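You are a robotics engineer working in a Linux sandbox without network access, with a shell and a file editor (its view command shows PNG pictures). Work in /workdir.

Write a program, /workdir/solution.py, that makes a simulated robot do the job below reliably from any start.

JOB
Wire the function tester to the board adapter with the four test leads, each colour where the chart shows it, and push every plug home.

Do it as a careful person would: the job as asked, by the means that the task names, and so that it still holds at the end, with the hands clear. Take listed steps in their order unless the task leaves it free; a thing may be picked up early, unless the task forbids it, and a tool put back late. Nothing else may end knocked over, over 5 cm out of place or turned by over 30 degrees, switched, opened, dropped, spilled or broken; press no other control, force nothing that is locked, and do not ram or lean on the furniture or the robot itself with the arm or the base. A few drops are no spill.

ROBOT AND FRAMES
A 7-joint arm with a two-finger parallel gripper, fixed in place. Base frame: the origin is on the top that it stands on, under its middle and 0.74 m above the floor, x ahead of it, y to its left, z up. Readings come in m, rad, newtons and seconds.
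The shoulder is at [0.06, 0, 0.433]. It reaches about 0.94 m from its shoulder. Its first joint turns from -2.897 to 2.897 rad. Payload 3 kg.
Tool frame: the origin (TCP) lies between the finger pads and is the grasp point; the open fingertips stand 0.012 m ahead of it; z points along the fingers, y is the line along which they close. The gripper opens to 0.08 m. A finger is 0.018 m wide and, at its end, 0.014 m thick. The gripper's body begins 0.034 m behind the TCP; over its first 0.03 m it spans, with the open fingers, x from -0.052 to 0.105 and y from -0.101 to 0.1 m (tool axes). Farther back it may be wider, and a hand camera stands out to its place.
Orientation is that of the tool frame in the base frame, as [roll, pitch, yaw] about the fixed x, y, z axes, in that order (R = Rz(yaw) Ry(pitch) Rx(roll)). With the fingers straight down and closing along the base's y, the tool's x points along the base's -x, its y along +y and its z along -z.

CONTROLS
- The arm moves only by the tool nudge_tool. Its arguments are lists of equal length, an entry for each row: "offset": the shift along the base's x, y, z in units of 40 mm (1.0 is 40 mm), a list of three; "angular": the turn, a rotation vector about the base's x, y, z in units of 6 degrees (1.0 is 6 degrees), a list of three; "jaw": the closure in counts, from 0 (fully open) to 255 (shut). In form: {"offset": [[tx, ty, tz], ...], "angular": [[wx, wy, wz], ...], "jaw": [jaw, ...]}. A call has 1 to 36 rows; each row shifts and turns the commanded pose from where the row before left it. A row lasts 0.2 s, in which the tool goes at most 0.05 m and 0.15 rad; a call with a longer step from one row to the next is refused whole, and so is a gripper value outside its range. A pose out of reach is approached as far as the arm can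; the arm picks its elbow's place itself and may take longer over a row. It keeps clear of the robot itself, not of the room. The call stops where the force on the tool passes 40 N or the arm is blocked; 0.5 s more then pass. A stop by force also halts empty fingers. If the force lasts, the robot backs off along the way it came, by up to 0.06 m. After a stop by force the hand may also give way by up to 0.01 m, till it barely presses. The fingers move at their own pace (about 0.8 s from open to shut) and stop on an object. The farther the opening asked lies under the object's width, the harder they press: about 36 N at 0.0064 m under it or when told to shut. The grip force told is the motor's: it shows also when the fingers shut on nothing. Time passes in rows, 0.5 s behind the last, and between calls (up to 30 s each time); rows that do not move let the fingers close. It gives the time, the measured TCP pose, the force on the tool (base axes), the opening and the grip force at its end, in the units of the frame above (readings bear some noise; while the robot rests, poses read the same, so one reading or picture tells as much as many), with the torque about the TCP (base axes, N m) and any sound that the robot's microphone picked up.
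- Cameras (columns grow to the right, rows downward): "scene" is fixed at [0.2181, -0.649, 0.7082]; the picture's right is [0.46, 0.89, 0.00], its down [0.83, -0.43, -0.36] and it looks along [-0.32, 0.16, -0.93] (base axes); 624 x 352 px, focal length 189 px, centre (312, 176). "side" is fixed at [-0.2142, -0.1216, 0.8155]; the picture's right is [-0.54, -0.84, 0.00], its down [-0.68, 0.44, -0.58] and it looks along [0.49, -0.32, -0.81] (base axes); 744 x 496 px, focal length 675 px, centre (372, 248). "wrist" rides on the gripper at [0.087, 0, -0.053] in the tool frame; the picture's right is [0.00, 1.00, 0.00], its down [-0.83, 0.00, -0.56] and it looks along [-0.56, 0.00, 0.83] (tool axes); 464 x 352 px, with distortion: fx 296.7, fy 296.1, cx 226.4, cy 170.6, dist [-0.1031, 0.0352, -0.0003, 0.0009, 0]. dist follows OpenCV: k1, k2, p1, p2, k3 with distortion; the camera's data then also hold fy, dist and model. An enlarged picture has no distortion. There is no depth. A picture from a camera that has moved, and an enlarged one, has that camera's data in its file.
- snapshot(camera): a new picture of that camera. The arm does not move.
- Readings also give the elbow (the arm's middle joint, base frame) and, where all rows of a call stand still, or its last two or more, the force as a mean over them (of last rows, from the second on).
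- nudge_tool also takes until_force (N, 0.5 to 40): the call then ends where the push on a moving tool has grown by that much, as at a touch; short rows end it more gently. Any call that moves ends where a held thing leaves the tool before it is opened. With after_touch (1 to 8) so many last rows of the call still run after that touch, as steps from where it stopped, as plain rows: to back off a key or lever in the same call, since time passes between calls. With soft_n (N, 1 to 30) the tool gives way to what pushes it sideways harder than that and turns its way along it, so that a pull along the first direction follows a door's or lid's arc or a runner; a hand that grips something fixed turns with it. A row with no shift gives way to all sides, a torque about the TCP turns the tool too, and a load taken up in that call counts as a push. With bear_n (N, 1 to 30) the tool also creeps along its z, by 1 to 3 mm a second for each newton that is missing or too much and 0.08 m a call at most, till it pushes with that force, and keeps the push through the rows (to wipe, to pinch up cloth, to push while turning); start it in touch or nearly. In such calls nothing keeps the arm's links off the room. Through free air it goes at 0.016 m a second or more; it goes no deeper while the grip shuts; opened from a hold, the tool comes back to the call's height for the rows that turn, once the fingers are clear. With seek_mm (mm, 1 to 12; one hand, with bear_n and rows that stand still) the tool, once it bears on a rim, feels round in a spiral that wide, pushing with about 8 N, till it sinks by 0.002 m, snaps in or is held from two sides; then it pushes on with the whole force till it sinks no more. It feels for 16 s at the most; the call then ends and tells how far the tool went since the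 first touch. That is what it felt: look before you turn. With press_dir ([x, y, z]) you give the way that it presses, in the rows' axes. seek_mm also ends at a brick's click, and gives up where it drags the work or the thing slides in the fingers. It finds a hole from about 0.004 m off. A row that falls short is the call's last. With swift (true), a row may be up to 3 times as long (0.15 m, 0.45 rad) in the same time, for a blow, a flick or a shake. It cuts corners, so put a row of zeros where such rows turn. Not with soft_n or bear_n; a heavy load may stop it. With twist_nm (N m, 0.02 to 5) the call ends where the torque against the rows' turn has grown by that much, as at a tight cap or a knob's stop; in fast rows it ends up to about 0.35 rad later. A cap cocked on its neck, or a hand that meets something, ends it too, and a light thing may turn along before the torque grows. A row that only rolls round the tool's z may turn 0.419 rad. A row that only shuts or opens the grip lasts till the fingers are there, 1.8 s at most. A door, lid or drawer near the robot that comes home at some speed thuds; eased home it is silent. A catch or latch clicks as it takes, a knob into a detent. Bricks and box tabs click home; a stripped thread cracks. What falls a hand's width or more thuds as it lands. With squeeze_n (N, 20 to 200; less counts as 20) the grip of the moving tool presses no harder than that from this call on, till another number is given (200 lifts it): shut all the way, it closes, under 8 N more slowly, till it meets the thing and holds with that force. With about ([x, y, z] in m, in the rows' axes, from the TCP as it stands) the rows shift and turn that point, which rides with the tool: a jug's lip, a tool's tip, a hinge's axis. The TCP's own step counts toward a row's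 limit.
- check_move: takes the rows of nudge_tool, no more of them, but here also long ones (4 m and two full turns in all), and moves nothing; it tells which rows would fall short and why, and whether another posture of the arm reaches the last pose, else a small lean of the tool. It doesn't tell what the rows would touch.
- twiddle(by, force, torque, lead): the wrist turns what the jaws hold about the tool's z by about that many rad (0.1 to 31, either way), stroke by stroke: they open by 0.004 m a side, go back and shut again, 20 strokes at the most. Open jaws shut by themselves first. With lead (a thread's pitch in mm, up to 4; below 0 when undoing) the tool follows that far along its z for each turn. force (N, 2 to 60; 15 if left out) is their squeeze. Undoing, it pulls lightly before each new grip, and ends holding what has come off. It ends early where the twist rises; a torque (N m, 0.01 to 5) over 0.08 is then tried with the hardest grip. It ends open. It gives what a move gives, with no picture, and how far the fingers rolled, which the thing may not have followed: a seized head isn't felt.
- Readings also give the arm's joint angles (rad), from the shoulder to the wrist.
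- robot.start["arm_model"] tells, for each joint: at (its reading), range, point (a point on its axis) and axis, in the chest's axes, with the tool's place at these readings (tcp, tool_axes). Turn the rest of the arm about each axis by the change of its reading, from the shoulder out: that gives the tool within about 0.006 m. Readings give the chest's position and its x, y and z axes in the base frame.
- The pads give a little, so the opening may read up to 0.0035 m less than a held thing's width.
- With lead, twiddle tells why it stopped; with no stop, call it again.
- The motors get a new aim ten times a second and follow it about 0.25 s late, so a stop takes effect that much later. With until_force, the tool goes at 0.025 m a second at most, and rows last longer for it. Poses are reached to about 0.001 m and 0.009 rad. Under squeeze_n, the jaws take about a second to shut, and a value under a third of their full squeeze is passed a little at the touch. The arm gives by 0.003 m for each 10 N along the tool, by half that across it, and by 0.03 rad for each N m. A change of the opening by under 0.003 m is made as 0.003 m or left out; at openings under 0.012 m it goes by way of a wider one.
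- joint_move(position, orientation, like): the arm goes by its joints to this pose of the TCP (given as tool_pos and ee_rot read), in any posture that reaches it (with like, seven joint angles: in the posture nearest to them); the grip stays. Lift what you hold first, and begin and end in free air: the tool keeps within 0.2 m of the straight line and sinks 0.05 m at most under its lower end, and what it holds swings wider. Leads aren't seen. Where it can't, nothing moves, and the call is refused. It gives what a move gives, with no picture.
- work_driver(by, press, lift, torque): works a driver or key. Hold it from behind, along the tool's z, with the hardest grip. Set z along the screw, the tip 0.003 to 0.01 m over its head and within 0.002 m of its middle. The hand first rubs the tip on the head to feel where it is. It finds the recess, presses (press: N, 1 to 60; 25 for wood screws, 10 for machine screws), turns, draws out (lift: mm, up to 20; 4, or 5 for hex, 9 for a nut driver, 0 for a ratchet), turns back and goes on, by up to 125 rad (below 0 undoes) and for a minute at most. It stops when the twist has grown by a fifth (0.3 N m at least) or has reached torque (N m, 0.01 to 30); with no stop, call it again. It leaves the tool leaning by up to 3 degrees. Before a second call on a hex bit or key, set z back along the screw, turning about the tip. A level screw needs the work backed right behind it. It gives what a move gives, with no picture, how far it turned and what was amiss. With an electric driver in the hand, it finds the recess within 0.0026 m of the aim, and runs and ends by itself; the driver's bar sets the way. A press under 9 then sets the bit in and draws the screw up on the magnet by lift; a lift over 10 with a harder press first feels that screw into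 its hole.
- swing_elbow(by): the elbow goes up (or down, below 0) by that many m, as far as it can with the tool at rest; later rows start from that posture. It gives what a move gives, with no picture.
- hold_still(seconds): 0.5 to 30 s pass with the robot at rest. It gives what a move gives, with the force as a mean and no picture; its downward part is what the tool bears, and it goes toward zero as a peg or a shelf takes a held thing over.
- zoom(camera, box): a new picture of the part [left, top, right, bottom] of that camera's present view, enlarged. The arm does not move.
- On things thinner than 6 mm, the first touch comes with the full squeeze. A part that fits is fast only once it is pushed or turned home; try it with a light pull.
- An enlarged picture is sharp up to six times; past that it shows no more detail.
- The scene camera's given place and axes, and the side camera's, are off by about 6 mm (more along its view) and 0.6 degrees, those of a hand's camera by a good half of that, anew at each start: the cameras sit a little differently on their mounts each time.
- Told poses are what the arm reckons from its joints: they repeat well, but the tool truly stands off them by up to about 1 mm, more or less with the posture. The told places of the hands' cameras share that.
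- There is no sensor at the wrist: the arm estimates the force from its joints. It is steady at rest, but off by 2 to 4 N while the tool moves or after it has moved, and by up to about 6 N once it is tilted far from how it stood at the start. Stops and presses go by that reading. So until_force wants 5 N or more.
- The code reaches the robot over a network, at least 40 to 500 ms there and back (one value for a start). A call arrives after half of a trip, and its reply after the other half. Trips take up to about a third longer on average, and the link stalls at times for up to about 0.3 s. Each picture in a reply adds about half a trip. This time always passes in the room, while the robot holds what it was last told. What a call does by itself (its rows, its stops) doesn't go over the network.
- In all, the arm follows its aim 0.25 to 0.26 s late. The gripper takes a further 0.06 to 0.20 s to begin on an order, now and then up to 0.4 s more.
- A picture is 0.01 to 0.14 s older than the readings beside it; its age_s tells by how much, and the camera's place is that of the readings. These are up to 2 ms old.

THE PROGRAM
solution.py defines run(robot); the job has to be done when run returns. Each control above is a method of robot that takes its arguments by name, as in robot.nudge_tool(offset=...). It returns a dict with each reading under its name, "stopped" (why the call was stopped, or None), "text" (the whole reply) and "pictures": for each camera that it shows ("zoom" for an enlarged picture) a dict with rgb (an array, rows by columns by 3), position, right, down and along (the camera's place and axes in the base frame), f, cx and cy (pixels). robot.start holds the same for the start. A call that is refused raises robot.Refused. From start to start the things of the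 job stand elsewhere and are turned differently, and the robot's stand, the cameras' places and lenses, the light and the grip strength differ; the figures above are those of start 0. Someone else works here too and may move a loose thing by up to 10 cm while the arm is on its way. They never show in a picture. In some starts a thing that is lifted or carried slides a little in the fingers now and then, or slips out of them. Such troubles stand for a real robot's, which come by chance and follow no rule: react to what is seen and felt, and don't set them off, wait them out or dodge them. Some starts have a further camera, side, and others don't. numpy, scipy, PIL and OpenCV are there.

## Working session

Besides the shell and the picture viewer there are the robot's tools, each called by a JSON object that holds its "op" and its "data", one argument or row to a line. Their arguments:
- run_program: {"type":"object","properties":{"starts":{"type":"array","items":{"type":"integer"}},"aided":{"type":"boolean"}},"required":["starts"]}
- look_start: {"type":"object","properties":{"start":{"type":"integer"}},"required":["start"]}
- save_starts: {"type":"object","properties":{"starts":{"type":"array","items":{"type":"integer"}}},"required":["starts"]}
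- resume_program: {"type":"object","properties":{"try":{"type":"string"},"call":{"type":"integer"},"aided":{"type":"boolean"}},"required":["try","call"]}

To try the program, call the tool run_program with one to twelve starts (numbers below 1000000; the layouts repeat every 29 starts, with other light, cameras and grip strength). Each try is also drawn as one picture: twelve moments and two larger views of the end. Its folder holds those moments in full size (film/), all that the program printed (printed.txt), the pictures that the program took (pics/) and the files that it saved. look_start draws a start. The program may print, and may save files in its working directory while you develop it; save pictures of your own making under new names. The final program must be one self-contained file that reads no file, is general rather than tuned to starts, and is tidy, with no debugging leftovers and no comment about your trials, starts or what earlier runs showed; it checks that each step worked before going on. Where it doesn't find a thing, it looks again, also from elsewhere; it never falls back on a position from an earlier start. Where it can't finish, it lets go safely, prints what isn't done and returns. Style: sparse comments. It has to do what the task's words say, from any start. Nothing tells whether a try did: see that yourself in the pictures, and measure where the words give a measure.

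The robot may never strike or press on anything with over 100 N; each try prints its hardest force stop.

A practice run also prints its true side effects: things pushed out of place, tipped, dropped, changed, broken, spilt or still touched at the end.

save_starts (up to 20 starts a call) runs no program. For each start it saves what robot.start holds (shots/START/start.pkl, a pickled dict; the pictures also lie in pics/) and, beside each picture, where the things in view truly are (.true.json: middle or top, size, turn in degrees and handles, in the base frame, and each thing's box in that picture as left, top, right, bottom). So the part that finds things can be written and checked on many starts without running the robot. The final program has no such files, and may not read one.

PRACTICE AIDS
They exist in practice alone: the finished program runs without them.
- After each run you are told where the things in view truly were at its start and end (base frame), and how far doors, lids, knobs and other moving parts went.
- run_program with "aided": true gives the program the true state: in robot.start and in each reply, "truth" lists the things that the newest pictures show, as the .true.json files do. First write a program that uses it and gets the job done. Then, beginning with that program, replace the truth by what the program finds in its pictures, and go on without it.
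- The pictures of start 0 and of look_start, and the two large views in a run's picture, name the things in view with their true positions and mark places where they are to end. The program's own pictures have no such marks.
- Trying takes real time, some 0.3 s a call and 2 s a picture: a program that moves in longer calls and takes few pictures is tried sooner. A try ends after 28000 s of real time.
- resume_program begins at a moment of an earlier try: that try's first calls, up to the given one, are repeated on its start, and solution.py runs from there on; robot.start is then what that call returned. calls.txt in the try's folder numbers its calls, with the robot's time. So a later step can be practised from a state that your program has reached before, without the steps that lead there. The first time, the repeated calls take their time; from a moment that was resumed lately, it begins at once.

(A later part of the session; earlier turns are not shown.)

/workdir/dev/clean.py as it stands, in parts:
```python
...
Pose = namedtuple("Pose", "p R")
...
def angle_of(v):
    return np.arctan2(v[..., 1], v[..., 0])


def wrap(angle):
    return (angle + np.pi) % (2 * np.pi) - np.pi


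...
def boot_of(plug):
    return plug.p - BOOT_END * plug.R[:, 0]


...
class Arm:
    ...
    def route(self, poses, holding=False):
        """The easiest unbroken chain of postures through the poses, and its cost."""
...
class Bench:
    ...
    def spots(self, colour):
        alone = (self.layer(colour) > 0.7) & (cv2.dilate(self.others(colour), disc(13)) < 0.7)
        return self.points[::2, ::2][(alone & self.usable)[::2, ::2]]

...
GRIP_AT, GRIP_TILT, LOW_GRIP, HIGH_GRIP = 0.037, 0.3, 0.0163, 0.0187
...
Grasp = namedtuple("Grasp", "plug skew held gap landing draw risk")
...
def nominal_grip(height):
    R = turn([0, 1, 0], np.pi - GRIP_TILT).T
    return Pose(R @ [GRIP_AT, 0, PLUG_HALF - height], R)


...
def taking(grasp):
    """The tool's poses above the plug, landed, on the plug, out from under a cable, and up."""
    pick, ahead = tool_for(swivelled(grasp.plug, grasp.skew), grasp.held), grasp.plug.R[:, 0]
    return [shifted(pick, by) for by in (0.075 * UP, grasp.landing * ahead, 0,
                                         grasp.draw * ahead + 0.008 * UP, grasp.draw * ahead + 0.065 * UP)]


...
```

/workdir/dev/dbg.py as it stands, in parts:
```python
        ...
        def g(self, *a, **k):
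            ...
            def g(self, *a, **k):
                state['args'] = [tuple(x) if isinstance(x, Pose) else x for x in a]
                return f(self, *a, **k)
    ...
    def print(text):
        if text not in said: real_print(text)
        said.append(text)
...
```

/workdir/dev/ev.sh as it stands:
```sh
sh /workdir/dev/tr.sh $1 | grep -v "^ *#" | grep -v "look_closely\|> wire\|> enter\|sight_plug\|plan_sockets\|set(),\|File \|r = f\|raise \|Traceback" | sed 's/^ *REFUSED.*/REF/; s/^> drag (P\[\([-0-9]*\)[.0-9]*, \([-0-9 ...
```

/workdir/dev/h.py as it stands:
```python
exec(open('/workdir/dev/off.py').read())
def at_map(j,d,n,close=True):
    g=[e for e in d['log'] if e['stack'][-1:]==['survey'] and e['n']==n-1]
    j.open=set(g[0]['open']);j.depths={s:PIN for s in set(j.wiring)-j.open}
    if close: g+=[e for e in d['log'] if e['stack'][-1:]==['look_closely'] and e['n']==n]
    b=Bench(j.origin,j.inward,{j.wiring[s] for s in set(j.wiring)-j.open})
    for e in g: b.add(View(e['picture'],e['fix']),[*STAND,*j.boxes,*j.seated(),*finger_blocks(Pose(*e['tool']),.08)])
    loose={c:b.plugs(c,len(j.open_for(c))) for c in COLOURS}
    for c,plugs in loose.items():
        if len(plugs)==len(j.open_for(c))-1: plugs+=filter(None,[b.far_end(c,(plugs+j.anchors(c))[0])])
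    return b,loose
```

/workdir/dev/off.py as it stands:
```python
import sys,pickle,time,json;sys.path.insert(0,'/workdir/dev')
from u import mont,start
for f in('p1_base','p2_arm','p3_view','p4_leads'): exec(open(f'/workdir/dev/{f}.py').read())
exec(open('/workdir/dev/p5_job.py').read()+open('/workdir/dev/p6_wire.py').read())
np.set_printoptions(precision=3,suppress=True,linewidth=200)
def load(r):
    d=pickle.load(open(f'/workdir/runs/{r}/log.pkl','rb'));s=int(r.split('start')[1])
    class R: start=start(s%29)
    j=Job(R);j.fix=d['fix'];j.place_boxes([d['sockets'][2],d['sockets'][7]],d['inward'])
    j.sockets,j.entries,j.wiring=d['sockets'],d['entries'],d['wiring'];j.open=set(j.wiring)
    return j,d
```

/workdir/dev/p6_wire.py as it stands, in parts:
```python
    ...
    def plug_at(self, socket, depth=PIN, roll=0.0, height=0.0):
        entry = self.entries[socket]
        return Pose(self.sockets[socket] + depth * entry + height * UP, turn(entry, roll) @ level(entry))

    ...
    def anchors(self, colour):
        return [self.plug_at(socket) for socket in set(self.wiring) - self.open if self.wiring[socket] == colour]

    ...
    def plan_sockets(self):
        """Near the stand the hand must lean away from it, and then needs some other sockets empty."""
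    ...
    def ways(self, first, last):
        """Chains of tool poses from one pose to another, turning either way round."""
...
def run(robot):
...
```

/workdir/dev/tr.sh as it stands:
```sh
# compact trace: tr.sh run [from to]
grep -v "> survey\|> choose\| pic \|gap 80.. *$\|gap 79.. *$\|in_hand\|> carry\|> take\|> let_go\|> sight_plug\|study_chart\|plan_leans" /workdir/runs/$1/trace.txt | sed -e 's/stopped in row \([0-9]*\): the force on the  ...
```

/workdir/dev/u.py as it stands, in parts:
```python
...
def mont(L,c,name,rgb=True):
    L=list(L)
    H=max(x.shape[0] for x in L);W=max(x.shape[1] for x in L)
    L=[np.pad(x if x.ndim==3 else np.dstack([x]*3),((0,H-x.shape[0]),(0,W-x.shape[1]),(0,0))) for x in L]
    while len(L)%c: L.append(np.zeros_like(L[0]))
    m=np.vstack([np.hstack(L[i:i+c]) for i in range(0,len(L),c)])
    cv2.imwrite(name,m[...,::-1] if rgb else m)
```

{"op": "run_program", "data": {
  "starts": [117,119,99,101,103,108,109,110,112,114,95,104]
}}

```text
start 117: the program ran to its end; ended at 1010 s after 577 calls; force stops 0; side effects: none; picture: runs/029_start117/film.png
truly, at the start (base frame, m): red test lead middle [0.179, -0.523, 0.003]; red test plug middle [0.217, -0.378, 0.007], turned -36.0 degrees; red test plug middle [0.306, -0.443, 0.007], turned -36.0 degrees; black test lead middle [0.034, -0.241, 0.003]; black test plug middle [0.153, -0.148, 0.007], turned -73.0 degrees; black test plug middle [0.184, -0.253, 0.007], turned -73.0 degrees; yellow test lead middle [0.36, -0.615, 0.003]; yellow test plug middle [0.493, -0.547, 0.007], turned -84.0 degrees; yellow test plug middle [0.504, -0.656, 0.007], turned -84.0 degrees; blue test lead middle [0.095, -0.38, 0.003]; blue test plug middle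 [0.138, -0.236, 0.007], turned -38.0 degrees; blue test plug middle [0.224, -0.303, 0.007], turned -38.0 degrees; wiring chart middle [0.581, -0.216, 0.133], turned -45.0 degrees
truly, at the end (base frame, m): red test lead middle [0.258, -0.375, 0.014]; red test plug middle [0.222, -0.181, 0.036], turned -45.0 degrees; red test plug middle [0.442, -0.4, 0.036], turned -45.0 degrees; black test lead middle [0.298, -0.402, 0.02]; black test plug middle [0.498, -0.456, 0.036], turned -45.0 degrees; black test plug middle [0.251, -0.209, 0.036], turned -45.0 degrees; yellow test lead middle [0.261, -0.413, 0.018]; yellow test plug middle [0.307, -0.266, 0.036], turned -45.0 degrees; yellow test plug middle [0.413, -0.372, 0.036], turned -45.0 degrees; blue test lead middle [0.346, -0.467, 0.033]; blue test plug middle [0.526, -0.485, 0.036], turned -45.0 degrees; blue test plug middle [0.335, -0.294, 0.036], turned -45.0 degrees; wiring chart middle [0.581, -0.216, 0.133], turned -45.0 degrees
Trying again: the cable was not reached.
Done: all plugs are home.
END open set() time 1009.6 calls 577 setbacks 2 drags 5

start 119: the program ran to its end; ended at 1056 s after 694 calls; force stops 0; side effects: none; picture: runs/029_start119/film.png
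truly, at the start (base frame, m): red test lead middle [0.281, -0.622, 0.004]; red test plug middle [0.283, -0.465, 0.007], turned -19.0 degrees; red test plug middle [0.379, -0.517, 0.007], turned -23.0 degrees; black test lead middle [0.087, -0.419, 0.004]; black test plug middle [0.144, -0.28, 0.007], turned -44.0 degrees; black test plug middle [0.224, -0.356, 0.007], turned -44.0 degrees; yellow test lead middle [0.386, -0.679, 0.004]; yellow test plug middle [0.445, -0.541, 0.007], turned -44.0 degrees; yellow test plug middle [0.524, -0.618, 0.007], turned -45.0 degrees; blue test lead middle [0.169, -0.448, 0.003]; blue test plug middle [0.207, -0.303, 0.007], turned -36.0 degrees; blue test plug middle [0.296, -0.367, 0.007], turned -36.0 degrees; wiring chart middle [0.556, -0.173, 0.133], turned -45.0 degrees
truly, at the end (base frame, m): red test lead middle [0.26, -0.377, 0.023]; red test plug middle [0.441, -0.4, 0.036], turned -45.0 degrees; red test plug middle [0.222, -0.181, 0.036], turned -45.0 degrees; black test lead middle [0.311, -0.415, 0.017]; black test plug middle [0.251, -0.209, 0.036], turned -45.0 degrees; black test plug middle [0.498, -0.456, 0.036], turned -45.0 degrees; yellow test lead middle [0.271, -0.407, 0.015]; yellow test plug middle [0.307, -0.266, 0.036], turned -45.0 degrees; yellow test plug middle [0.413, -0.372, 0.036], turned -45.0 degrees; blue test lead middle [0.329, -0.443, 0.015]; blue test plug middle [0.335, -0.294, 0.036], turned -45.0 degrees; blue test plug middle [0.526, -0.485, 0.036], turned -45.0 degrees; wiring chart middle [0.556, -0.173, 0.133], turned -45.0 degrees
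Trying again: the pin did not find the socket.
Trying again: the hand was stopped on its way.
Done: all plugs are home.
END open set() time 1055.6 calls 694 setbacks 4 drags 4

start 99: the program ran to its end; ended at 964 s after 677 calls; force stops 5, the hardest at 60 N; side effects: none; picture: runs/029_start99/film.png
truly, at the start (base frame, m): red test lead middle [0.23, -0.598, 0.003]; red test plug middle [0.251, -0.45, 0.007], turned -30.0 degrees; red test plug middle [0.347, -0.504, 0.007], turned -30.0 degrees; black test lead middle [0.081, -0.355, 0.004]; black test plug middle [0.089, -0.205, 0.007], turned -30.0 degrees; black test plug middle [0.192, -0.251, 0.007], turned -24.0 degrees; yellow test lead middle [0.368, -0.671, 0.003]; yellow test plug middle [0.446, -0.542, 0.007], turned -52.0 degrees; yellow test plug middle [0.513, -0.629, 0.007], turned -52.0 degrees; blue test lead middle [0.04, -0.354, 0.004]; blue test plug middle [0.13, -0.236, 0.007], turned -57.0 degrees; blue test plug middle [0.188, -0.325, 0.007], turned -58.0 degrees
truly, at the end (base frame, m): red test lead middle [0.256, -0.355, 0.018]; red test plug middle [0.222, -0.181, 0.036], turned -45.0 degrees; red test plug middle [0.442, -0.4, 0.036], turned -45.0 degrees; black test lead middle [0.309, -0.349, 0.043]; black test plug middle [0.251, -0.209, 0.036], turned 135.0 degrees; black test plug middle [0.498, -0.456, 0.036], turned 135.0 degrees; yellow test lead middle [0.322, -0.362, 0.027]; yellow test plug middle [0.307, -0.266, 0.036], turned 135.0 degrees; yellow test plug middle [0.413, -0.372, 0.036], turned -45.0 degrees; blue test lead middle [0.363, -0.424, 0.028]; blue test plug middle [0.526, -0.485, 0.036], turned -45.0 degrees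; blue test plug middle [0.336, -0.294, 0.036], turned -45.0 degrees; wiring chart middle [0.547, -0.16, 0.133], turned -45.0 degrees
Trying again: the fingers did not get round the plug.
Done: all plugs are home.
END open set() time 964.0 calls 677 setbacks 4 drags 102

start 101: the program ran to its end; ended at 906 s after 573 calls; force stops 0; side effects: none; picture: runs/029_start101/film.png
truly, at the start (base frame, m): red test lead middle [0.306, -0.263, 0.003]; red test plug middle [0.18, -0.345, 0.007], turned 102.0 degrees; red test plug middle [0.158, -0.238, 0.007], turned 101.0 degrees; black test lead middle [0.264, -0.613, 0.003]; black test plug middle [0.167, -0.728, 0.007], turned 118.0 degrees; black test plug middle [0.115, -0.631, 0.007], turned 118.0 degrees; yellow test lead middle [0.244, -0.208, 0.004]; yellow test plug middle [0.1, -0.167, 0.007], turned 53.0 degrees; yellow test plug middle [0.167, -0.079, 0.007], turned 52.0 degrees; blue test lead middle [0.311, -0.466, 0.003]; blue test plug middle [0.193, -0.559, 0.007], turned 107.0 degrees; blue test plug middle [0.161, -0.454, 0.007], turned 107.0 degrees
truly, at the end (base frame, m): red test lead middle [0.181, -0.452, 0.013]; red test plug middle [0.071, -0.615, 0.036], turned 90.0 degrees; red test plug middle [0.071, -0.305, 0.036], turned 89.0 degrees; black test lead middle [0.176, -0.401, 0.017]; black test plug middle [0.071, -0.575, 0.036], turned 90.0 degrees; black test plug middle [0.071, -0.225, 0.036], turned 89.0 degrees; yellow test lead middle [0.175, -0.387, 0.033]; yellow test plug middle [0.071, -0.495, 0.036], turned 90.0 degrees; yellow test plug middle [0.071, -0.345, 0.036], turned 82.0 degrees; blue test lead middle [0.188, -0.299, 0.015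]; blue test plug middle [0.071, -0.455, 0.036], turned 90.0 degrees; blue test plug middle [0.071, -0.185, 0.036], turned 90.0 degrees; wiring chart middle [-0.169, -0.395, 0.133], turned 89.0 degrees
Done: all plugs are home.
END open set() time 905.9 calls 573 setbacks 1 drags 5

start 103: the program ran to its end; ended at 872 s after 517 calls; force stops 0; side effects: none; picture: runs/029_start103/film.png
truly, at the start (base frame, m): red test lead middle [0.287, -0.397, 0.004]; red test plug middle [0.162, -0.481, 0.007], turned 104.0 degrees; red test plug middle [0.138, -0.373, 0.007], turned 101.0 degrees; black test lead middle [0.281, -0.698, 0.003]; black test plug middle [0.143, -0.759, 0.007], turned 93.0 degrees; black test plug middle [0.138, -0.649, 0.007], turned 93.0 degrees; yellow test lead middle [0.258, -0.331, 0.003]; yellow test plug middle [0.108, -0.317, 0.007], turned 65.0 degrees; yellow test plug middle [0.158, -0.219, 0.007], turned 66.0 degrees; blue test lead middle [0.333, -0.47, 0.004]; blue test plug middle [0.18, -0.529, 0.007], turned 93.0 degrees; blue test plug middle [0.207, -0.413, 0.007], turned 94.0 degrees
truly, at the end (base frame, m): red test lead middle [0.17, -0.442, 0.023]; red test plug middle [0.07, -0.305, 0.036], turned 90.0 degrees; red test plug middle [0.07, -0.615, 0.036], turned 90.0 degrees; black test lead middle [0.176, -0.395, 0.018]; black test plug middle [0.07, -0.575, 0.036], turned 90.0 degrees; black test plug middle [0.07, -0.225, 0.036], turned 90.0 degrees; yellow test lead middle [0.197, -0.439, 0.017]; yellow test plug middle [0.07, -0.345, 0.036], turned 90.0 degrees; yellow test plug middle [0.071, -0.495, 0.037], turned 90.0 degrees; blue test lead middle [0.192, -0.327,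 0.014]; blue test plug middle [0.07, -0.455, 0.036], turned 90.0 degrees; blue test plug middle [0.07, -0.185, 0.036], turned 90.0 degrees; wiring chart middle [-0.172, -0.4, 0.133], turned 90.0 degrees
Done: all plugs are home.
END open set() time 871.8 calls 517 setbacks 1 drags 2

start 108: the program ran to its end; ended at 976 s after 588 calls; force stops 0; side effects: none; picture: runs/029_start108/film.png
truly, at the start (base frame, m): red test lead middle [0.105, -0.433, 0.005]; red test plug middle [0.236, -0.36, 0.007], turned -84.0 degrees; red test plug middle [0.252, -0.476, 0.007], turned -85.0 degrees; black test lead middle [0.193, -0.414, 0.004]; black test plug middle [0.182, -0.265, 0.007], turned -16.0 degrees; black test plug middle [0.287, -0.297, 0.007], turned -18.0 degrees; yellow test lead middle [0.283, -0.665, 0.002]; yellow test plug middle [0.326, -0.521, 0.007], turned -38.0 degrees; yellow test plug middle [0.413, -0.588, 0.007], turned -38.0 degrees; blue test lead middle [0.161, -0.45, 0.005]; blue test plug middle [0.206, -0.307, 0.007], turned -41.0 degrees; blue test plug middle [0.294, -0.379, 0.007], turned -39.0 degrees
truly, at the end (base frame, m): red test lead middle [0.251, -0.375, 0.02]; red test plug middle [0.222, -0.181, 0.036], turned -45.0 degrees; red test plug middle [0.441, -0.4, 0.036], turned -45.0 degrees; black test lead middle [0.303, -0.406, 0.017]; black test plug middle [0.498, -0.456, 0.036], turned 135.0 degrees; black test plug middle [0.251, -0.209, 0.036], turned 135.0 degrees; yellow test lead middle [0.29, -0.407, 0.022]; yellow test plug middle [0.413, -0.372, 0.036], turned -45.0 degrees; yellow test plug middle [0.307, -0.266, 0.036], turned -45.0 degrees; blue test lead middle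 [0.346, -0.439, 0.021]; blue test plug middle [0.526, -0.485, 0.036], turned -45.0 degrees; blue test plug middle [0.335, -0.294, 0.036], turned -41.0 degrees; wiring chart middle [0.534, -0.151, 0.133], turned -45.0 degrees
Trying again: the cable was not drawn all the way.
Done: all plugs are home.
END open set() time 975.5 calls 588 setbacks 3 drags 5

start 109: the program ran to its end; ended at 1274 s after 785 calls; force stops 0; side effects: none; picture: runs/029_start109/film.png
truly, at the start (base frame, m): red test lead middle [0.194, -0.42, 0.005]; red test plug middle [0.291, -0.31, 0.007], turned -66.0 degrees; red test plug middle [0.353, -0.417, 0.007], turned -70.0 degrees; black test lead middle [0.051, -0.288, 0.003]; black test plug middle [0.1, -0.146, 0.007], turned -41.0 degrees; black test plug middle [0.184, -0.217, 0.007], turned -41.0 degrees; yellow test lead middle [0.37, -0.653, 0.003]; yellow test plug middle [0.478, -0.548, 0.007], turned -67.0 degrees; yellow test plug middle [0.52, -0.649, 0.007], turned -67.0 degrees; blue test lead middle [0.197, -0.449, 0.003]; blue test plug middle [0.227, -0.302, 0.007], turned -32.0 degrees; blue test plug middle [0.318, -0.362, 0.007], turned -34.0 degrees; wiring chart middle [0.547, -0.16, 0.133], turned -45.0 degrees
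truly, at the end (base frame, m): red test lead middle [0.249, -0.37, 0.013]; red test plug middle [0.222, -0.181, 0.036], turned -45.0 degrees; red test plug middle [0.442, -0.4, 0.036], turned -45.0 degrees; black test lead middle [0.301, -0.408, 0.018]; black test plug middle [0.251, -0.209, 0.036], turned -45.0 degrees; black test plug middle [0.498, -0.457, 0.036], turned -45.0 degrees; yellow test lead middle [0.268, -0.391, 0.017]; yellow test plug middle [0.413, -0.372, 0.036], turned -45.0 degrees; yellow test plug middle [0.307, -0.265, 0.036], turned -45.0 degrees; blue test lead middle [0.346, -0.479, 0.017]; blue test plug middle [0.335, -0.294, 0.036], turned -45.0 degrees; blue test plug middle [0.526, -0.485, 0.036], turned -45.0 degrees; wiring chart middle [0.547, -0.16, 0.133], turned -45.0 degrees
Trying again: the pin did not find the socket.
Done: all plugs are home.
END open set() time 1273.3 calls 785 setbacks 3 drags 9

start 110: the program ran to its end; ended at 731 s after 473 calls; force stops 0; side effects: none; picture: runs/029_start110/film.png
truly, at the start (base frame, m): red test lead middle [0.334, -0.265, 0.004]; red test plug middle [0.235, -0.379, 0.007], turned 118.0 degrees; red test plug middle [0.186, -0.283, 0.007], turned 116.0 degrees; black test lead middle [0.29, -0.663, 0.003]; black test plug middle [0.162, -0.741, 0.007], turned 100.0 degrees; black test plug middle [0.142, -0.633, 0.007], turned 100.0 degrees; yellow test lead middle [0.311, -0.199, 0.004]; yellow test plug middle [0.163, -0.215, 0.007], turned 78.0 degrees; yellow test plug middle [0.188, -0.11, 0.007], turned 76.0 degrees; blue test lead middle [0.285, -0.468, 0.003]; blue test plug middle [0.169, -0.564, 0.007], turned 108.0 degrees;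 blue test plug middle [0.135, -0.459, 0.007], turned 108.0 degrees
truly, at the end (base frame, m): red test lead middle [0.182, -0.444, 0.015]; red test plug middle [0.071, -0.615, 0.036], turned 91.0 degrees; red test plug middle [0.071, -0.305, 0.036], turned 91.0 degrees; black test lead middle [0.173, -0.404, 0.021]; black test plug middle [0.071, -0.225, 0.036], turned 90.0 degrees; black test plug middle [0.071, -0.575, 0.036], turned 91.0 degrees; yellow test lead middle [0.185, -0.399, 0.019]; yellow test plug middle [0.071, -0.345, 0.036], turned 91.0 degrees; yellow test plug middle [0.071, -0.495, 0.036], turned 91.0 degrees; blue test lead middle [0.195, -0.321, 0.016]; blue test plug middle [0.071, -0.455, 0.036], turned 91.0 degrees; blue test plug middle [0.071, -0.185, 0.036], turned 90.0 degrees; wiring chart middle [-0.171, -0.4, 0.133], turned 90.0 degrees
Done: all plugs are home.
END open set() time 730.2 calls 473 setbacks 1 drags 1

start 112: the program ran to its end; ended at 1259 s after 778 calls; force stops 0; side effects: none; picture: runs/029_start112/film.png
truly, at the start (base frame, m): red test lead middle [0.132, -0.484, 0.003]; red test plug middle [0.22, -0.367, 0.007], turned -59.0 degrees; red test plug middle [0.284, -0.457, 0.007], turned -60.0 degrees; black test lead middle [0.129, -0.369, 0.005]; black test plug middle [0.173, -0.243, 0.007], turned -26.0 degrees; black test plug middle [0.271, -0.292, 0.007], turned -29.0 degrees; yellow test lead middle [0.339, -0.654, 0.003]; yellow test plug middle [0.463, -0.57, 0.007], turned -77.0 degrees; yellow test plug middle [0.487, -0.677, 0.007], turned -77.0 degrees; blue test lead middle [0.181, -0.384, 0.003]; blue test plug middle [0.236, -0.244, 0.007], turned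 -43.0 degrees; blue test plug middle [0.317, -0.319, 0.007], turned -43.0 degrees; wiring chart middle [0.508, -0.123, 0.133], turned -45.0 degrees
truly, at the end (base frame, m): red test lead middle [0.256, -0.376, 0.016]; red test plug middle [0.222, -0.181, 0.036], turned -45.0 degrees; red test plug middle [0.442, -0.4, 0.036], turned -45.0 degrees; black test lead middle [0.297, -0.402, 0.017]; black test plug middle [0.251, -0.209, 0.036], turned -45.0 degrees; black test plug middle [0.498, -0.457, 0.036], turned -45.0 degrees; yellow test lead middle [0.26, -0.41, 0.017]; yellow test plug middle [0.307, -0.266, 0.036], turned -45.0 degrees; yellow test plug middle [0.413, -0.372, 0.036], turned -60.0 degrees; blue test lead middle [0.335, -0.459, 0.013]; blue test plug middle [0.336, -0.294, 0.036], turned -45.0 degrees; blue test plug middle [0.526, -0.485, 0.036], turned -45.0 degrees; wiring chart middle [0.508, -0.123, 0.133], turned -45.0 degrees
Trying again: the fingers did not get round the plug.
Done: all plugs are home.
END open set() time 1259.1 calls 778 setbacks 3 drags 107

start 114: the program ran to its end; ended at 759 s after 503 calls; force stops 0; side effects: none; picture: runs/029_start114/film.png
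truly, at the start (base frame, m): red test lead middle [0.358, -0.495, 0.004]; red test plug middle [0.214, -0.479, 0.007], turned 57.0 degrees; red test plug middle [0.251, -0.389, 0.009], turned 68.0 degrees; black test lead middle [0.234, -0.708, 0.003]; black test plug middle [0.084, -0.699, 0.007], turned 65.0 degrees; black test plug middle [0.13, -0.599, 0.007], turned 65.0 degrees; yellow test lead middle [0.342, -0.182, 0.003]; yellow test plug middle [0.268, -0.312, 0.007], turned 129.0 degrees; yellow test plug middle [0.199, -0.226, 0.007], turned 129.0 degrees; blue test lead middle [0.264, -0.46, 0.003]; blue test plug middle [0.115, -0.496, 0.007], turned 82.0 degrees; blue test plug middle [0.136, -0.388, 0.007], turned 85.0 degrees
truly, at the end (base frame, m): red test lead middle [0.172, -0.457, 0.02]; red test plug middle [0.07, -0.305, 0.036], turned -90.0 degrees; red test plug middle [0.07, -0.615, 0.036], turned 90.0 degrees; black test lead middle [0.171, -0.401, 0.023]; black test plug middle [0.07, -0.225, 0.036], turned 90.0 degrees; black test plug middle [0.07, -0.575, 0.036], turned 90.0 degrees; yellow test lead middle [0.206, -0.414, 0.013]; yellow test plug middle [0.07, -0.495, 0.036], turned 90.0 degrees; yellow test plug middle [0.07, -0.345, 0.036], turned 90.0 degrees; blue test lead middle [0.191, -0.313, 0.012]; blue test plug middle [0.07, -0.455, 0.036], turned 90.0 degrees; blue test plug middle [0.071, -0.185, 0.036], turned 90.0 degrees; wiring chart middle [-0.165, -0.411, 0.133], turned 90.0 degrees
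Done: all plugs are home.
END open set() time 758.4 calls 503 setbacks 1 drags 2

start 95: the program ran to its end; ended at 962 s after 632 calls; force stops 0; side effects: none; picture: runs/029_start95/film.png
truly, at the start (base frame, m): red test lead middle [0.244, -0.332, 0.003]; red test plug middle [0.104, -0.387, 0.007], turned 90.0 degrees; red test plug middle [0.104, -0.277, 0.007], turned 90.0 degrees; black test lead middle [0.292, -0.681, 0.003]; black test plug middle [0.144, -0.711, 0.007], turned 80.0 degrees; black test plug middle [0.164, -0.603, 0.007], turned 80.0 degrees; yellow test lead middle [0.355, -0.16, 0.003]; yellow test plug middle [0.211, -0.202, 0.007], turned 85.0 degrees; yellow test plug middle [0.22, -0.093, 0.007], turned 85.0 degrees; blue test lead middle [0.248, -0.488, 0.003]; blue test plug middle [0.104, -0.533, 0.007], turned 86.0 degrees; blue test plug middle [0.112, -0.423, 0.007], turned 86.0 degrees
truly, at the end (base frame, m): red test lead middle [0.166, -0.43, 0.021]; red test plug middle [0.07, -0.615, 0.036], turned 90.0 degrees; red test plug middle [0.07, -0.305, 0.036], turned 90.0 degrees; black test lead middle [0.175, -0.399, 0.017]; black test plug middle [0.07, -0.575, 0.036], turned 91.0 degrees; black test plug middle [0.07, -0.225, 0.036], turned 90.0 degrees; yellow test lead middle [0.177, -0.453, 0.028]; yellow test plug middle [0.07, -0.345, 0.036], turned 90.0 degrees; yellow test plug middle [0.07, -0.495, 0.036], turned 90.0 degrees; blue test lead middle [0.193, -0.33, 0.015]; blue test plug middle [0.07, -0.455, 0.036], turned 90.0 degrees; blue test plug middle [0.07, -0.185, 0.036], turned 90.0 degrees; wiring chart middle [-0.165, -0.398, 0.133], turned 92.0 degrees
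Trying again: the fingers did not get round the plug.
Trying again: the hand was stopped on its way.
Done: all plugs are home.
END open set() time 962.0 calls 632 setbacks 5 drags 2

start 104: the program ran to its end; ended at 1195 s after 645 calls; force stops 0; side effects: none; picture: runs/029_start104/film.png
truly, at the start (base frame, m): red test lead middle [0.284, -0.237, 0.003]; red test plug middle [0.178, -0.339, 0.007], turned 108.0 degrees; red test plug middle [0.131, -0.239, 0.007], turned 112.0 degrees; black test lead middle [0.195, -0.7, 0.003]; black test plug middle [0.086, -0.803, 0.007], turned 112.0 degrees; black test plug middle [0.045, -0.701, 0.007], turned 112.0 degrees; yellow test lead middle [0.356, -0.184, 0.004]; yellow test plug middle [0.215, -0.185, 0.009], turned 65.0 degrees; yellow test plug middle [0.24, -0.077, 0.007], turned 64.0 degrees; blue test lead middle [0.272, -0.544, 0.003]; blue test plug middle [0.128, -0.587, 0.007], turned 85.0 degrees; blue test plug middle [0.137, -0.477, 0.007], turned 85.0 degrees
truly, at the end (base frame, m): red test lead middle [0.163, -0.435, 0.026]; red test plug middle [0.071, -0.305, 0.036], turned 90.0 degrees; red test plug middle [0.07, -0.615, 0.036], turned 90.0 degrees; black test lead middle [0.16, -0.402, 0.024]; black test plug middle [0.07, -0.225, 0.036], turned 90.0 degrees; black test plug middle [0.07, -0.575, 0.036], turned 90.0 degrees; yellow test lead middle [0.158, -0.376, 0.032]; yellow test plug middle [0.07, -0.495, 0.036], turned 90.0 degrees; yellow test plug middle [0.07, -0.345, 0.036], turned 90.0 degrees; blue test lead middle [0.162, -0.337, 0.02]; blue test plug middle [0.071, -0.185, 0.036], turned 89.0 degrees; blue test plug middle [0.07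, -0.455, 0.036], turned 90.0 degrees; wiring chart middle [-0.162, -0.379, 0.133], turned 90.0 degrees
Trying again: the hand was stopped on its way.
Done: all plugs are home.
END open set() time 1194.1 calls 645 setbacks 3 drags 4
```

```bash
cd /workdir/dev; sh ev.sh 029_start99 | sed 's/depths.*//' | paste -sd'|'; sh tr.sh 029_start99 | grep -n -B8 -A3 "passed its limit" | cut -c1-170 | head -90
```

```text
| 1 con4 211,-311 0 h22.6 0.024,0,0,0 | 2 drag 173,-298 by 0.046,-0.019 0 CLEARING x | 3 con0 266,-423 0 | 4 con6 375,-503 0 | 5 con3 467,-526 0 | 6 con9 153,-219 0 h20.3 0.024,0,-0.03,0 | 7 con8 265,-255 0 h22.6 0.018,0,0,2.5 ! the fingers did not get round the plug | 8 con5 533,-626 0 h20.3 0.024,0,-0.03,0 | 9 con1 265,-252 0 h22.6 0.018,0,0,5.5 ! the fingers did not get round the plug | 10 con1 265,-252 0 h22.6 0.018,0,0,2.5 ! the fingers did not get round the plug | 11 UNPLUG3 59,-364 | 12 drag 254,-333 by -0.019,-0.046 0 | 13 con8 248,-300 0 | 14 con1 154,-476 0 h22.6 0.024,0,0.04,0 | 15 con3 46,-378 0 
242- < sight_plug (P[188.1, -271.3, 54.2],0.9627)
243- > enter 
244- #530 t754 {'uf': 10} [ 224.1 -235.6 48.3] F [ 1.1 -2.5 0. ] gap 12.2 
245- #531 t756 {'uf': 8} [ 230.5 -229.5 48.3] F [-0.6 -1.7 0.1] gap 12.2 
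246- #532 t758 {'uf': 7} [ 235.1 -225.4 48. ] F [-0.2 -3.3 -2.7] gap 12.2 STOP9 
247- #533 t759 [ 233. -226.5 48. ] F [-0.2 -2.2 0.2] gap 12.2 
248- #534 t762 {'seek_mm': 5} [ 244.2 -216. 48.3] F [ 0.8 -4.5 0.4] gap 12.2 stopped in row 5: it sank and bears again, or is held from two sides; ['the tool went since t
249- #535 t763 [ 244.5 -216.4 48.3] F [ 2.5 -4.5 1.6] gap 19.4 
250: #536 t766 [ 230.6 -237.3 115.5] F [ 1. -2.9 0.4] gap 19.4 stopped in row 6: the force on the tool passed its limit at 40 N (the 
251- #537 t772 [ 234.6 -242.9 113.7] F [ 16.2 -14.2 -15.8] gap 75.8 
252: #538 t773 joint [ 221. -248.2 105.3] F [ 15.8 -11.6 -12.4] gap 75.8 the force on the tool passed its limit at 60 N (the readings are from 
253: #539 t774 joint [ 209.1 -255.4 99.1] F [ 21.8 -8.1 -12.5] gap 69.4 the force on the tool passed its limit at 60 N (the readings are from 
254: #540 t775 joint [ 205. -261.6 97.2] F [ 24. -6.6 -15.1] gap 69.4 the force on the tool passed its limit at 47 N (the readings are from 
255: #541 t776 joint [ 204.7 -268.8 96.8] F [ 25.4 -2.8 -14.5] gap 70.0 the force on the tool passed its limit at 47 N (the readings are from 
256- MAP 15 
257-> look_closely 
258- < look_closely P[46.8, -378.9]
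```

```bash
cd /workdir/dev; for s in 119 95 104 112 109 117; do echo == $s; sh tr.sh 029_start$s | grep -B4 "^ !" | cut -c1-150; done
```

```text
== 119
 #288 t414 {'uf': 7} [ 509.8 -500.8 45.7] F [-0.4 0.4 -1.3] gap 12.1 STOP11 
 #289 t415 [ 507.7 -503.5 45.6] F [-1.4 1.2 -1.3] gap 12.1 
 #290 t433 {'seek_mm': 5} [ 511.4 -502.1 50.8] F [-8.3 -5.2 0.2] gap 12.1 ['the tool went since the first touch: [0.0016, -0.0016, 0.0052]']
 #291 t434 [ 503.1 -512.1 50.1] F [-0.1 -0.3 0.1] gap 12.1 
 ! the pin did not find the socket [-1.091 1.08 0.168 1.428 0.518 0.833 -2.176]
--
 #342 t514 {'seek_mm': 5} [ 514.2 -496.5 38.5] F [-0.8 -0.3 -0.8] gap 12.2 stopped in row 5: it sank and bears again, or is held from two sides; ['the
 #343 t518 {'uf': 22.2} [ 514.6 -496. 38.9] F [-0.4 0.8 -1.1] gap 12.2 STOP16 
 #344 t524 {'uf': 32.0} [ 514.8 -495.9 38.7] F [-1.4 -0.1 -0.5] gap 12.2 STOP23 
 #345 t525 [ 515. -496.3 38.2] F [23.9 24.7 5.4] gap 12.2 
 ! the pin did not find the socket [-1.063 1.105 0.161 1.419 0.565 0.834 -2.204]
--
 #376 t575 {'uf': 8} [ 345.1 -416. 16.3] F [-1. 0.8 -0.9] gap 23.7 
 #377 t576 [ 345. -415.8 16.1] F [-1.2 0.6 -0.6] gap 16.3 
 #378 t578 {'uf': 12} [ 342.5 -446.4 23.6] F [-1.2 0.8 -0.7] gap 16.3 
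 #379 t581 {'uf': 12} [ 342.7 -445.9 81.2] F [ 0.3 0.3 -1.1] gap 16.3 
 ! the hand was stopped on its way [-0.848 0.82 -0.122 1.848 0.066 0.459 -2.004]
== 95
 #102 t173 [ 62.3 -422.1 159.7] F [-0.9 -1.6 0.7] gap 29.8 
 < sight_plug (P[83.8, -420.2],0.9517)
 #108 t180 [ 120.8 -423.1 41.1] F [-0.3 -0.6 0.6] gap 29.8 
 #109 t182 {'uf': 8} [ 120.8 -424.1 26.7] F [ 0.1 -0.3 0.4] gap 29.8 STOP6 
 ! the fingers did not get round the plug [-0.74 0.824 -0.426 2.421 0.45 0.066 1.506]
--
 #124 t204 [ 62.5 -422.5 159.7] F [ 0.6 -0.8 -0.1] gap 29.8 
 < sight_plug (P[84.0, -420.1],0.9538)
 #130 t211 [ 120.9 -422.7 41.1] F [0.6 0. 0.9] gap 29.8 
 #131 t213 {'uf': 8} [ 121. -423.1 27.2] F [ 0.1 -0.7 1.4] gap 29.8 STOP6 
 ! the fingers did not get round the plug [-0.742 0.82 -0.424 2.423 0.447 0.068 1.51 ]
--
 #258 t404 [222.9 -98.9 16.2] F [0.3 0. 1.7] gap 12.4 
 #259 t404 {'uf': 12} [222.8 -99. 24.4] F [-0.6 -0.4 -0.9] gap 12.4 
 #260 t408 {'uf': 12} [222.9 -98.9 81.6] F [ 1. -0.5 -1.2] gap 12.4 
 REFUSED joint_move it found no way there; nothing moved [-1.131 0.63 0.529 2.618 2.005 -0.361 1.021] [-0.658 0.465 -0.078 2.75 1.253 0.01 1.562]
 ! the hand was stopped on its way [-1.131 0.63 0.529 2.618 2.005 -0.361 1.021]
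--
 #291 t453 [222. -98.2 15.6] F [ 1.2 -0.4 1.5] gap 12.4 
 #292 t454 {'uf': 12} [222.3 -98.8 24. ] F [ 0.4 -0.7 -0.3] gap 12.4 
 #293 t457 {'uf': 12} [222.5 -98.7 81.9] F [-0.3 -1. -1.9] gap 12.4 
 REFUSED joint_move it found no way there; nothing moved [-1.29 0.613 0.475 2.52 2.002 -0.325 0.738] [-0.822 0.499 -0.123 2.599 1.285 0.079 1.253]
 ! the hand was stopped on its way [-1.29 0.613 0.475 2.52 2.002 -0.325 0.738]
== 104
 #191 t382 {'uf': 12} [ 134.3 -586.2 81.4] F [ 0.1 -0.8 -0.3] gap 12.2 
 < sight_plug (P[163.2, -284.4, 53.1],0.9412)
 > enter 
 SHORT would fall short: row 2 (row 2: the arm would meet the robot's body; short by 0.004 m and 0.0 rad; no clear posture reaches the last pose from 
 ! the hand was stopped on its way [ 0.134 0.761 -0.801 2.805 0.845 0.698 1.422]
--
 #235 t456 {'uf': 12} [ 134.2 -584.2 81.6] F [ 0.2 -1.3 -0.5] gap 12.2 
 < sight_plug (P[162.9, -284.7, 52.6],0.9373)
 > enter 
 SHORT would fall short: row 3 (row 3: the arm would meet the robot's body; short by 0.004 m and 0.0 rad; no clear posture reaches the last pose from 
 ! the hand was stopped on its way [ 0.148 0.771 -0.806 2.8 0.845 0.71 1.428]
== 112
 #340 t548 [ 363.6 -349.4 159.7] F [ 0. -1.7 -1.3] gap 17.5 
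 < sight_plug (P[407.1, -376.6],0.978)
 #346 t555 [ 370.7 -386.3 43.5] F [-1.6 -0.9 2.1] gap 17.5 
 #347 t557 {'uf': 8} [ 371.9 -387.2 35.7] F [-0.6 -0.7 3.5] gap 17.4 STOP6 
 ! the fingers did not get round the plug [-1.482 0.848 0.407 2.3 -0.311 -0.003 -1.166]
--
 #368 t596 [ 363.2 -349.5 160.1] F [-0.8 -0.7 -1.8] gap 18.4 
 < sight_plug (P[407.4, -376.1],0.9762)
 #374 t603 [ 371.4 -386.1 43.8] F [-1.2 -1.4 2.4] gap 18.4 
 #375 t605 {'uf': 8} [ 371.6 -386.8 36.7] F [ 0.6 -1.4 5.3] gap 18.3 STOP5 
 ! the fingers did not get round the plug [-1.494 0.845 0.419 2.299 -0.305 0.019 -1.185]
== 109
 #453 t734 {'uf': 7} [ 506.8 -503.6 45.3] F [-1.2 -1.6 0. ] gap 12.3 STOP8 
 #454 t734 [ 505.2 -505.5 45.1] F [ 0.4 0.7 -0.3] gap 12.3 
 #455 t752 {'seek_mm': 5} [ 509. -505. 50.4] F [-8.7 -2.8 1.7] gap 12.3 ['the tool went since the first touch: [0.0016, -0.0015, 0.0047]']
 #456 t753 [ 503.2 -511.9 50. ] F [1.9 1. 0.4] gap 12.3 
 ! the pin did not find the socket [-1.023 1.079 0.08 1.414 0.616 0.869 -2.225]
--
 #618 t1006 {'uf': 7} [ 510. -500.6 47.3] F [-2. -1.1 -0.4] gap 12.5 STOP11 
 #619 t1007 [ 507.9 -503.2 47.3] F [1.5 0.5 1.2] gap 12.5 
 #620 t1024 {'seek_mm': 5} [ 511.8 -502.1 51.8] F [-7.5 -1.8 1.9] gap 12.5 ['the tool went since the first touch: [0.0018, -0.0017, 0.0049]']
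 #621 t1026 [ 504.5 -510.2 51.5] F [ 1.5 1.4 -0.1] gap 12.5 
 ! the pin did not find the socket [-1.002 1.058 0.073 1.443 0.586 0.824 -2.196]
== 117
 #294 t527 [ 224.2 -380.2 159.8] F [ 1.2 0.3 -1.3] gap 20.3 
 REFUSED joint_move it found no way there; nothing moved [-0.916 0.258 -0.222 2.597 -1.25 0.394 -0.714] [-2.747 0.495 0.665 2.958 -1.017 0.37 -2.129]
 REFUSED joint_move it found no way there; nothing moved [-2.082 0.405 0.325 2.843 -1.073 0.36 -1.67 ] [-2.747 0.495 0.665 2.958 -1.017 0.37 -2.129]
 REFUSED joint_move it found no way there; nothing moved [-2.567 0.463 0.567 2.939 -0.986 0.349 -2.066] [-2.747 0.495 0.665 2.958 -1.017 0.37 -2.129]
 ! the cable was not reached [-2.567 0.463 0.567 2.939 -0.986 0.349 -2.066]
```

```bash
cd /workdir/dev; cat > t38.py <<'E'
exec(open('/workdir/dev/off.py').read())
d=pickle.load(open(f'../runs/{sys.argv[1]}/log.pkl','rb')); n=int(sys.argv[2])
E=[e for e in d['log'] if e['n']==n]
print([e['stack'][-2:] for e in E])
mont([e['picture']['rgb'] for e in E][:8],4,'/workdir/v/a.png')
E
python t38.py 029_start99 14; ls ../runs/029_start99/film; sh tr.sh 029_start99 | sed -n 228,243p | cut -c1-170
```

```text
[['wire', 'look_closely'], ['take', 'sight_plug'], ['in_hand', 'sight_plug'], ['wire', 'survey'], ['wire', 'survey'], ['wire', 'survey']]
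00_0s.png
01_34s.png
02_73s.png
03_111s.png
04_156s.png
05_219s.png
06_342s.png
07_474s.png
08_619s.png
09_724s.png
10_846s.png
11_964s.png
 #488 t699 {'uf': 18.8} [ 493. -461.3 46.4] F [-0.7 -2.6 -0.9] gap 12.2 STOP19 ['heard: snap']
 #489 t700 [ 493. -461.5 47.3] F [ 0.5 -3.1 0.7] gap 20.4 
 #490 t701 [ 475. -479.7 129.3] F [ 1.6 1. -1.8] gap 20.4 
 MAP 14 
> look_closely 
 < look_closely P[154.1, -476.9]
> connect (1,(P[154.1, -476.9],0,P[-31.7, 0.0, 22.6],0.024,0,0.04,0),[-0.519, 0.728, -0.616, 2.295, 0.346, 0.376, 1.689])
 #504 t720 [ 224.9 -435.8 159.7] F [ 1.3 -0.7 -0.9] gap 23.8 
 < sight_plug (P[157.5, -475.9],0.9498)
 #509 t726 [ 192.7 -474.4 43.9] F [ 0.7 -0.5 0.8] gap 23.8 
 #510 t728 {'uf': 8} [ 193. -474.7 18.3] F [0.8 0.6 0.1] gap 23.8 
 #511 t730 [ 193. -474.7 18.4] F [0.8 0.6 0.3] gap 12.2 
 #512 t732 {'uf': 12} [ 153.3 -475.5 26.8] F [ 3. -0.5 -1.4] gap 12.2 
 #513 t735 {'uf': 12} [ 153.4 -475.1 83.6] F [ 0.7 1.3 -1.6] gap 12.2 
 < sight_plug (P[188.1, -271.3, 54.2],0.9627)
 > enter 
```

View /workdir/v/a.png

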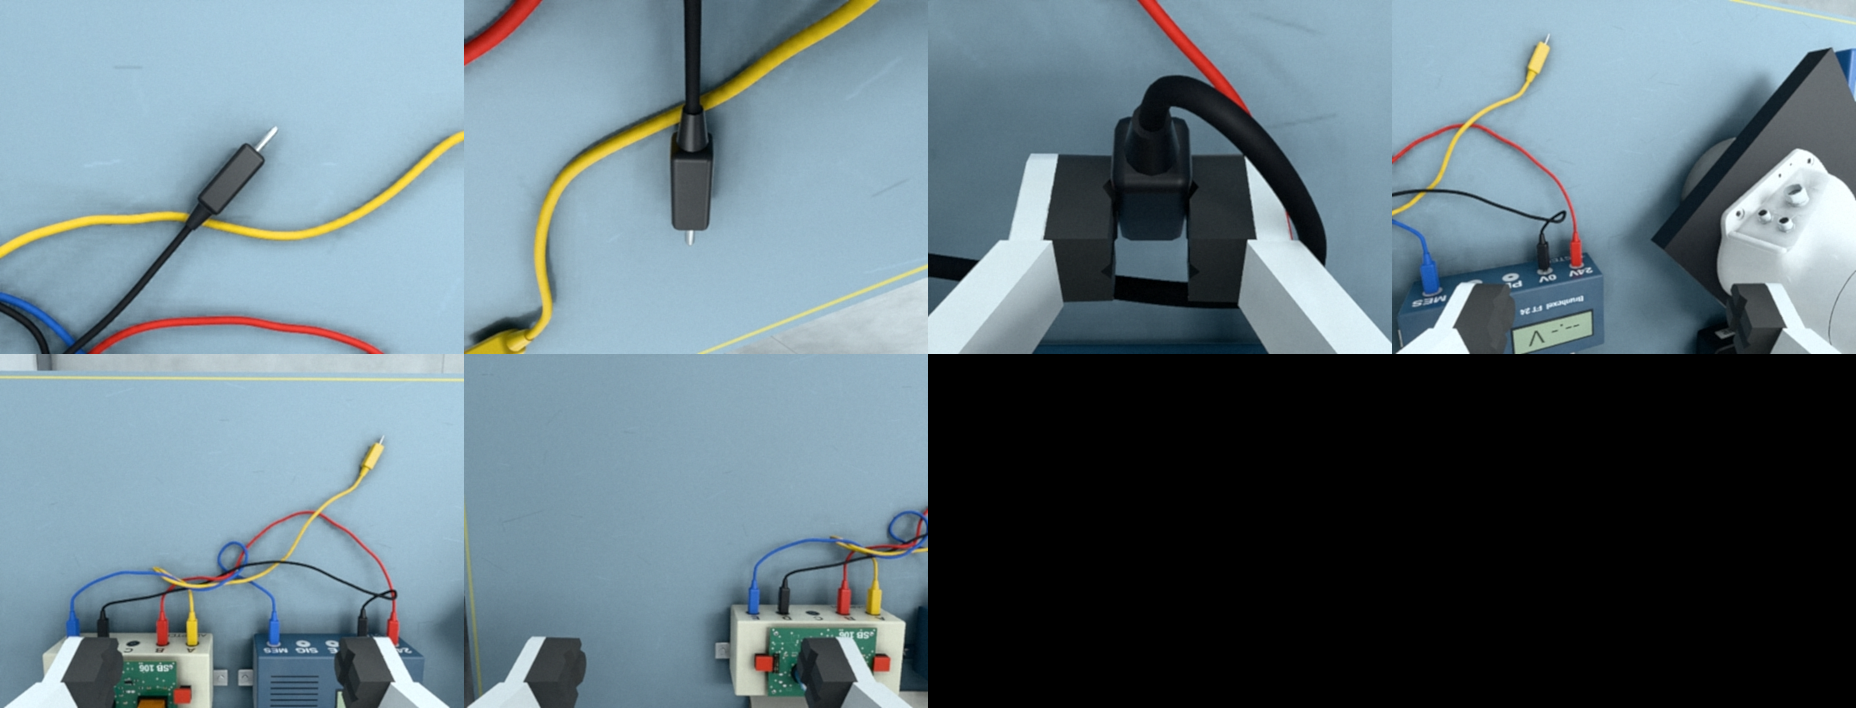

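```bash
cd /workdir/dev; cat > t39.py <<'E'
exec(open('/workdir/dev/h.py').read())
import glob,re
def needed(plug,goal,P):
    a,b=angle_of(plug.p-P),angle_of(goal.p-P)
    return wrap(angle_of(goal.R[:,0])-b)+wrap(b-a)-wrap(angle_of(plug.R[:,0])-a)
def one(run):
    j,d=load(run); j.plan_sockets(); T=open(f'../runs/{run}/trace.txt').read()
    out=[];tot=0
    for blk in T.split('MAP ')[1:]:
        n=int(blk.split()[0]); m=re.search(r'> connect \((\d)',blk)
        E=[e for e in d['log'] if e['n']==n and 'take' in e['stack']]
        if not m or not E: continue
        s=int(m.group(1)); c,g=E[0]['args'][:2]; g=Pose(*g); tot+=1
        goal=j.plug_at(s); swing=wrap(angle_of(goal.R[:,0])-angle_of(g.R[:,0]))
        if abs(swing)<0.7: continue
        b,loose=at_map(j,d,n); sp=b.spots(c); P=sp.mean(0)
        others=[boot_of(p) for p in loose[c]+j.anchors(c) if np.linalg.norm(p.p-g.p)>.03]
        w=needed(g,goal,P); w2=needed(g,goal,others[0]-.05*j.inward) if others else np.nan
        poses=taking(Grasp(g,0,nominal_grip(LOW_GRIP),.024,0,0,0))
        j.arm.q=np.array(eval(re.search(r'> connect .*(\[[^\]]*\])\)',blk).group(1)))
        costs=[j.arm.route(poses+way)[1] for way in j.ways(poses[-1],j.show_poses[s])]
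        sw=wrap(angle_of(j.show_poses[s].R[:,1])-angle_of(poses[-1].R[:,1]))
        right=int(abs(w-sw)>np.pi)
        flag='WRONG' if len(costs)==2 and np.argmin(costs)!=right else ''
        if flag or abs(w-w2)>1 or abs(w)>2: out.append(f'{run[1:]} map{n} s{s} anch{len(j.anchors(c))} swing {sw:.2f} need {w:.2f} / {w2:.2f} costs {np.round(costs,1)} {flag}')
    return tot,out
from multiprocessing import Pool
R=[r[8:] for r in sorted(glob.glob('../runs/029_*')+glob.glob('../runs/024_*'))]
with Pool(6) as p: res=p.map(one,R)
print(sum(r[0] for r in res)); print('\n'.join(l for r in res for l in r[1]))
E
nproc; OMP_NUM_THREADS=1 timeout 570 python t39.py
```

```text
2
226
24_start79 map5 s0 anch1 swing 0.87 need 0.87 / -5.41 costs [2.3 6.2] 
24_start83 map6 s1 anch1 swing -2.09 need -2.09 / -2.09 costs [3.3 6.4] 
24_start83 map16 s1 anch1 swing -2.35 need -2.35 / -2.35 costs [6.3 2.4] WRONG
24_start83 map17 s6 anch1 swing 2.18 need 2.19 / 2.19 costs [3.3 inf] 
24_start83 map24 s0 anch1 swing -2.44 need -2.44 / -2.44 costs [5.3 2.3] WRONG
24_start83 map25 s0 anch1 swing 2.36 need -3.92 / -3.92 costs [ 5.3 11.2] WRONG
24_start85 map8 s6 anch1 swing 1.75 need 1.75 / 1.75 costs [1.9 1.9] WRONG
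24_start86 map14 s8 anch1 swing -0.87 need -0.87 / 5.41 costs [ 2. inf] 
24_start88 map11 s9 anch1 swing -1.22 need -1.22 / 5.06 costs [1.3 inf] 
29_start101 map6 s3 anch0 swing 1.13 need 1.13 / 1.13 costs [inf 7.4] WRONG
29_start103 map9 s6 anch1 swing -0.78 need -0.78 / 5.50 costs [1.5 3.7] 
29_start95 map10 s3 anch1 swing 0.96 need 0.96 / -5.32 costs [inf 2.5] WRONG
29_start99 map14 s1 anch1 swing -2.44 need -2.44 / -2.44 costs [9.  2.3] WRONG
29_start99 map15 s3 anch1 swing -2.70 need -2.70 / -2.70 costs [6.9 3.2] WRONG
```

```bash
cd /workdir/dev; sed -n '533,538p' ../runs/029_start99/calls.txt; cat > x1.py <<'E'
import numpy as np
from scipy.spatial.transform import Rotation
def run(robot):
    r=robot.hold_still(seconds=0.5); R=Rotation.from_euler('xyz',r['ee_rot']).as_matrix(); jaw=int(255*(1-.02/.08))
    def say(t,r): print(t,np.round(np.array(r['tool_pos'])*1e3,1),np.round(r['wrist_force'],1),round(r['finger_gap']*1e3,1),(r['stopped'] or '')[:50])
    def mv(d,n,jaw,w=(0,0,0),**k):
        r=robot.nudge_tool(offset=[list(np.array(d)/n/.04)]*n,angular=[list(np.array(w)/n/np.radians(6))]*n,jaw=[jaw]*n,**k); say('mv',r); return r
    say('start',r); print(r['joint angles'])
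    robot.snapshot(camera='wrist')
    for i in range(9):
        r=mv(-.01*R[:,2],2,jaw,until_force=8); robot.snapshot(camera='wrist')
        if r['stopped']: break
    mv([0,0,0],2,236); robot.snapshot(camera='wrist')
    for i in range(5):
        r=mv(-.015*R[:,2],3,236,until_force=8); robot.snapshot(camera='wrist')
        if r['stopped']: break
E
cp x1.py ../solution.py
```

```text
533 758.8 s nudge_tool
534 762.2 s nudge_tool
535 763.2 s nudge_tool
536 765.9 s nudge_tool
537 771.5 s nudge_tool
538 772.8 s joint_move
```

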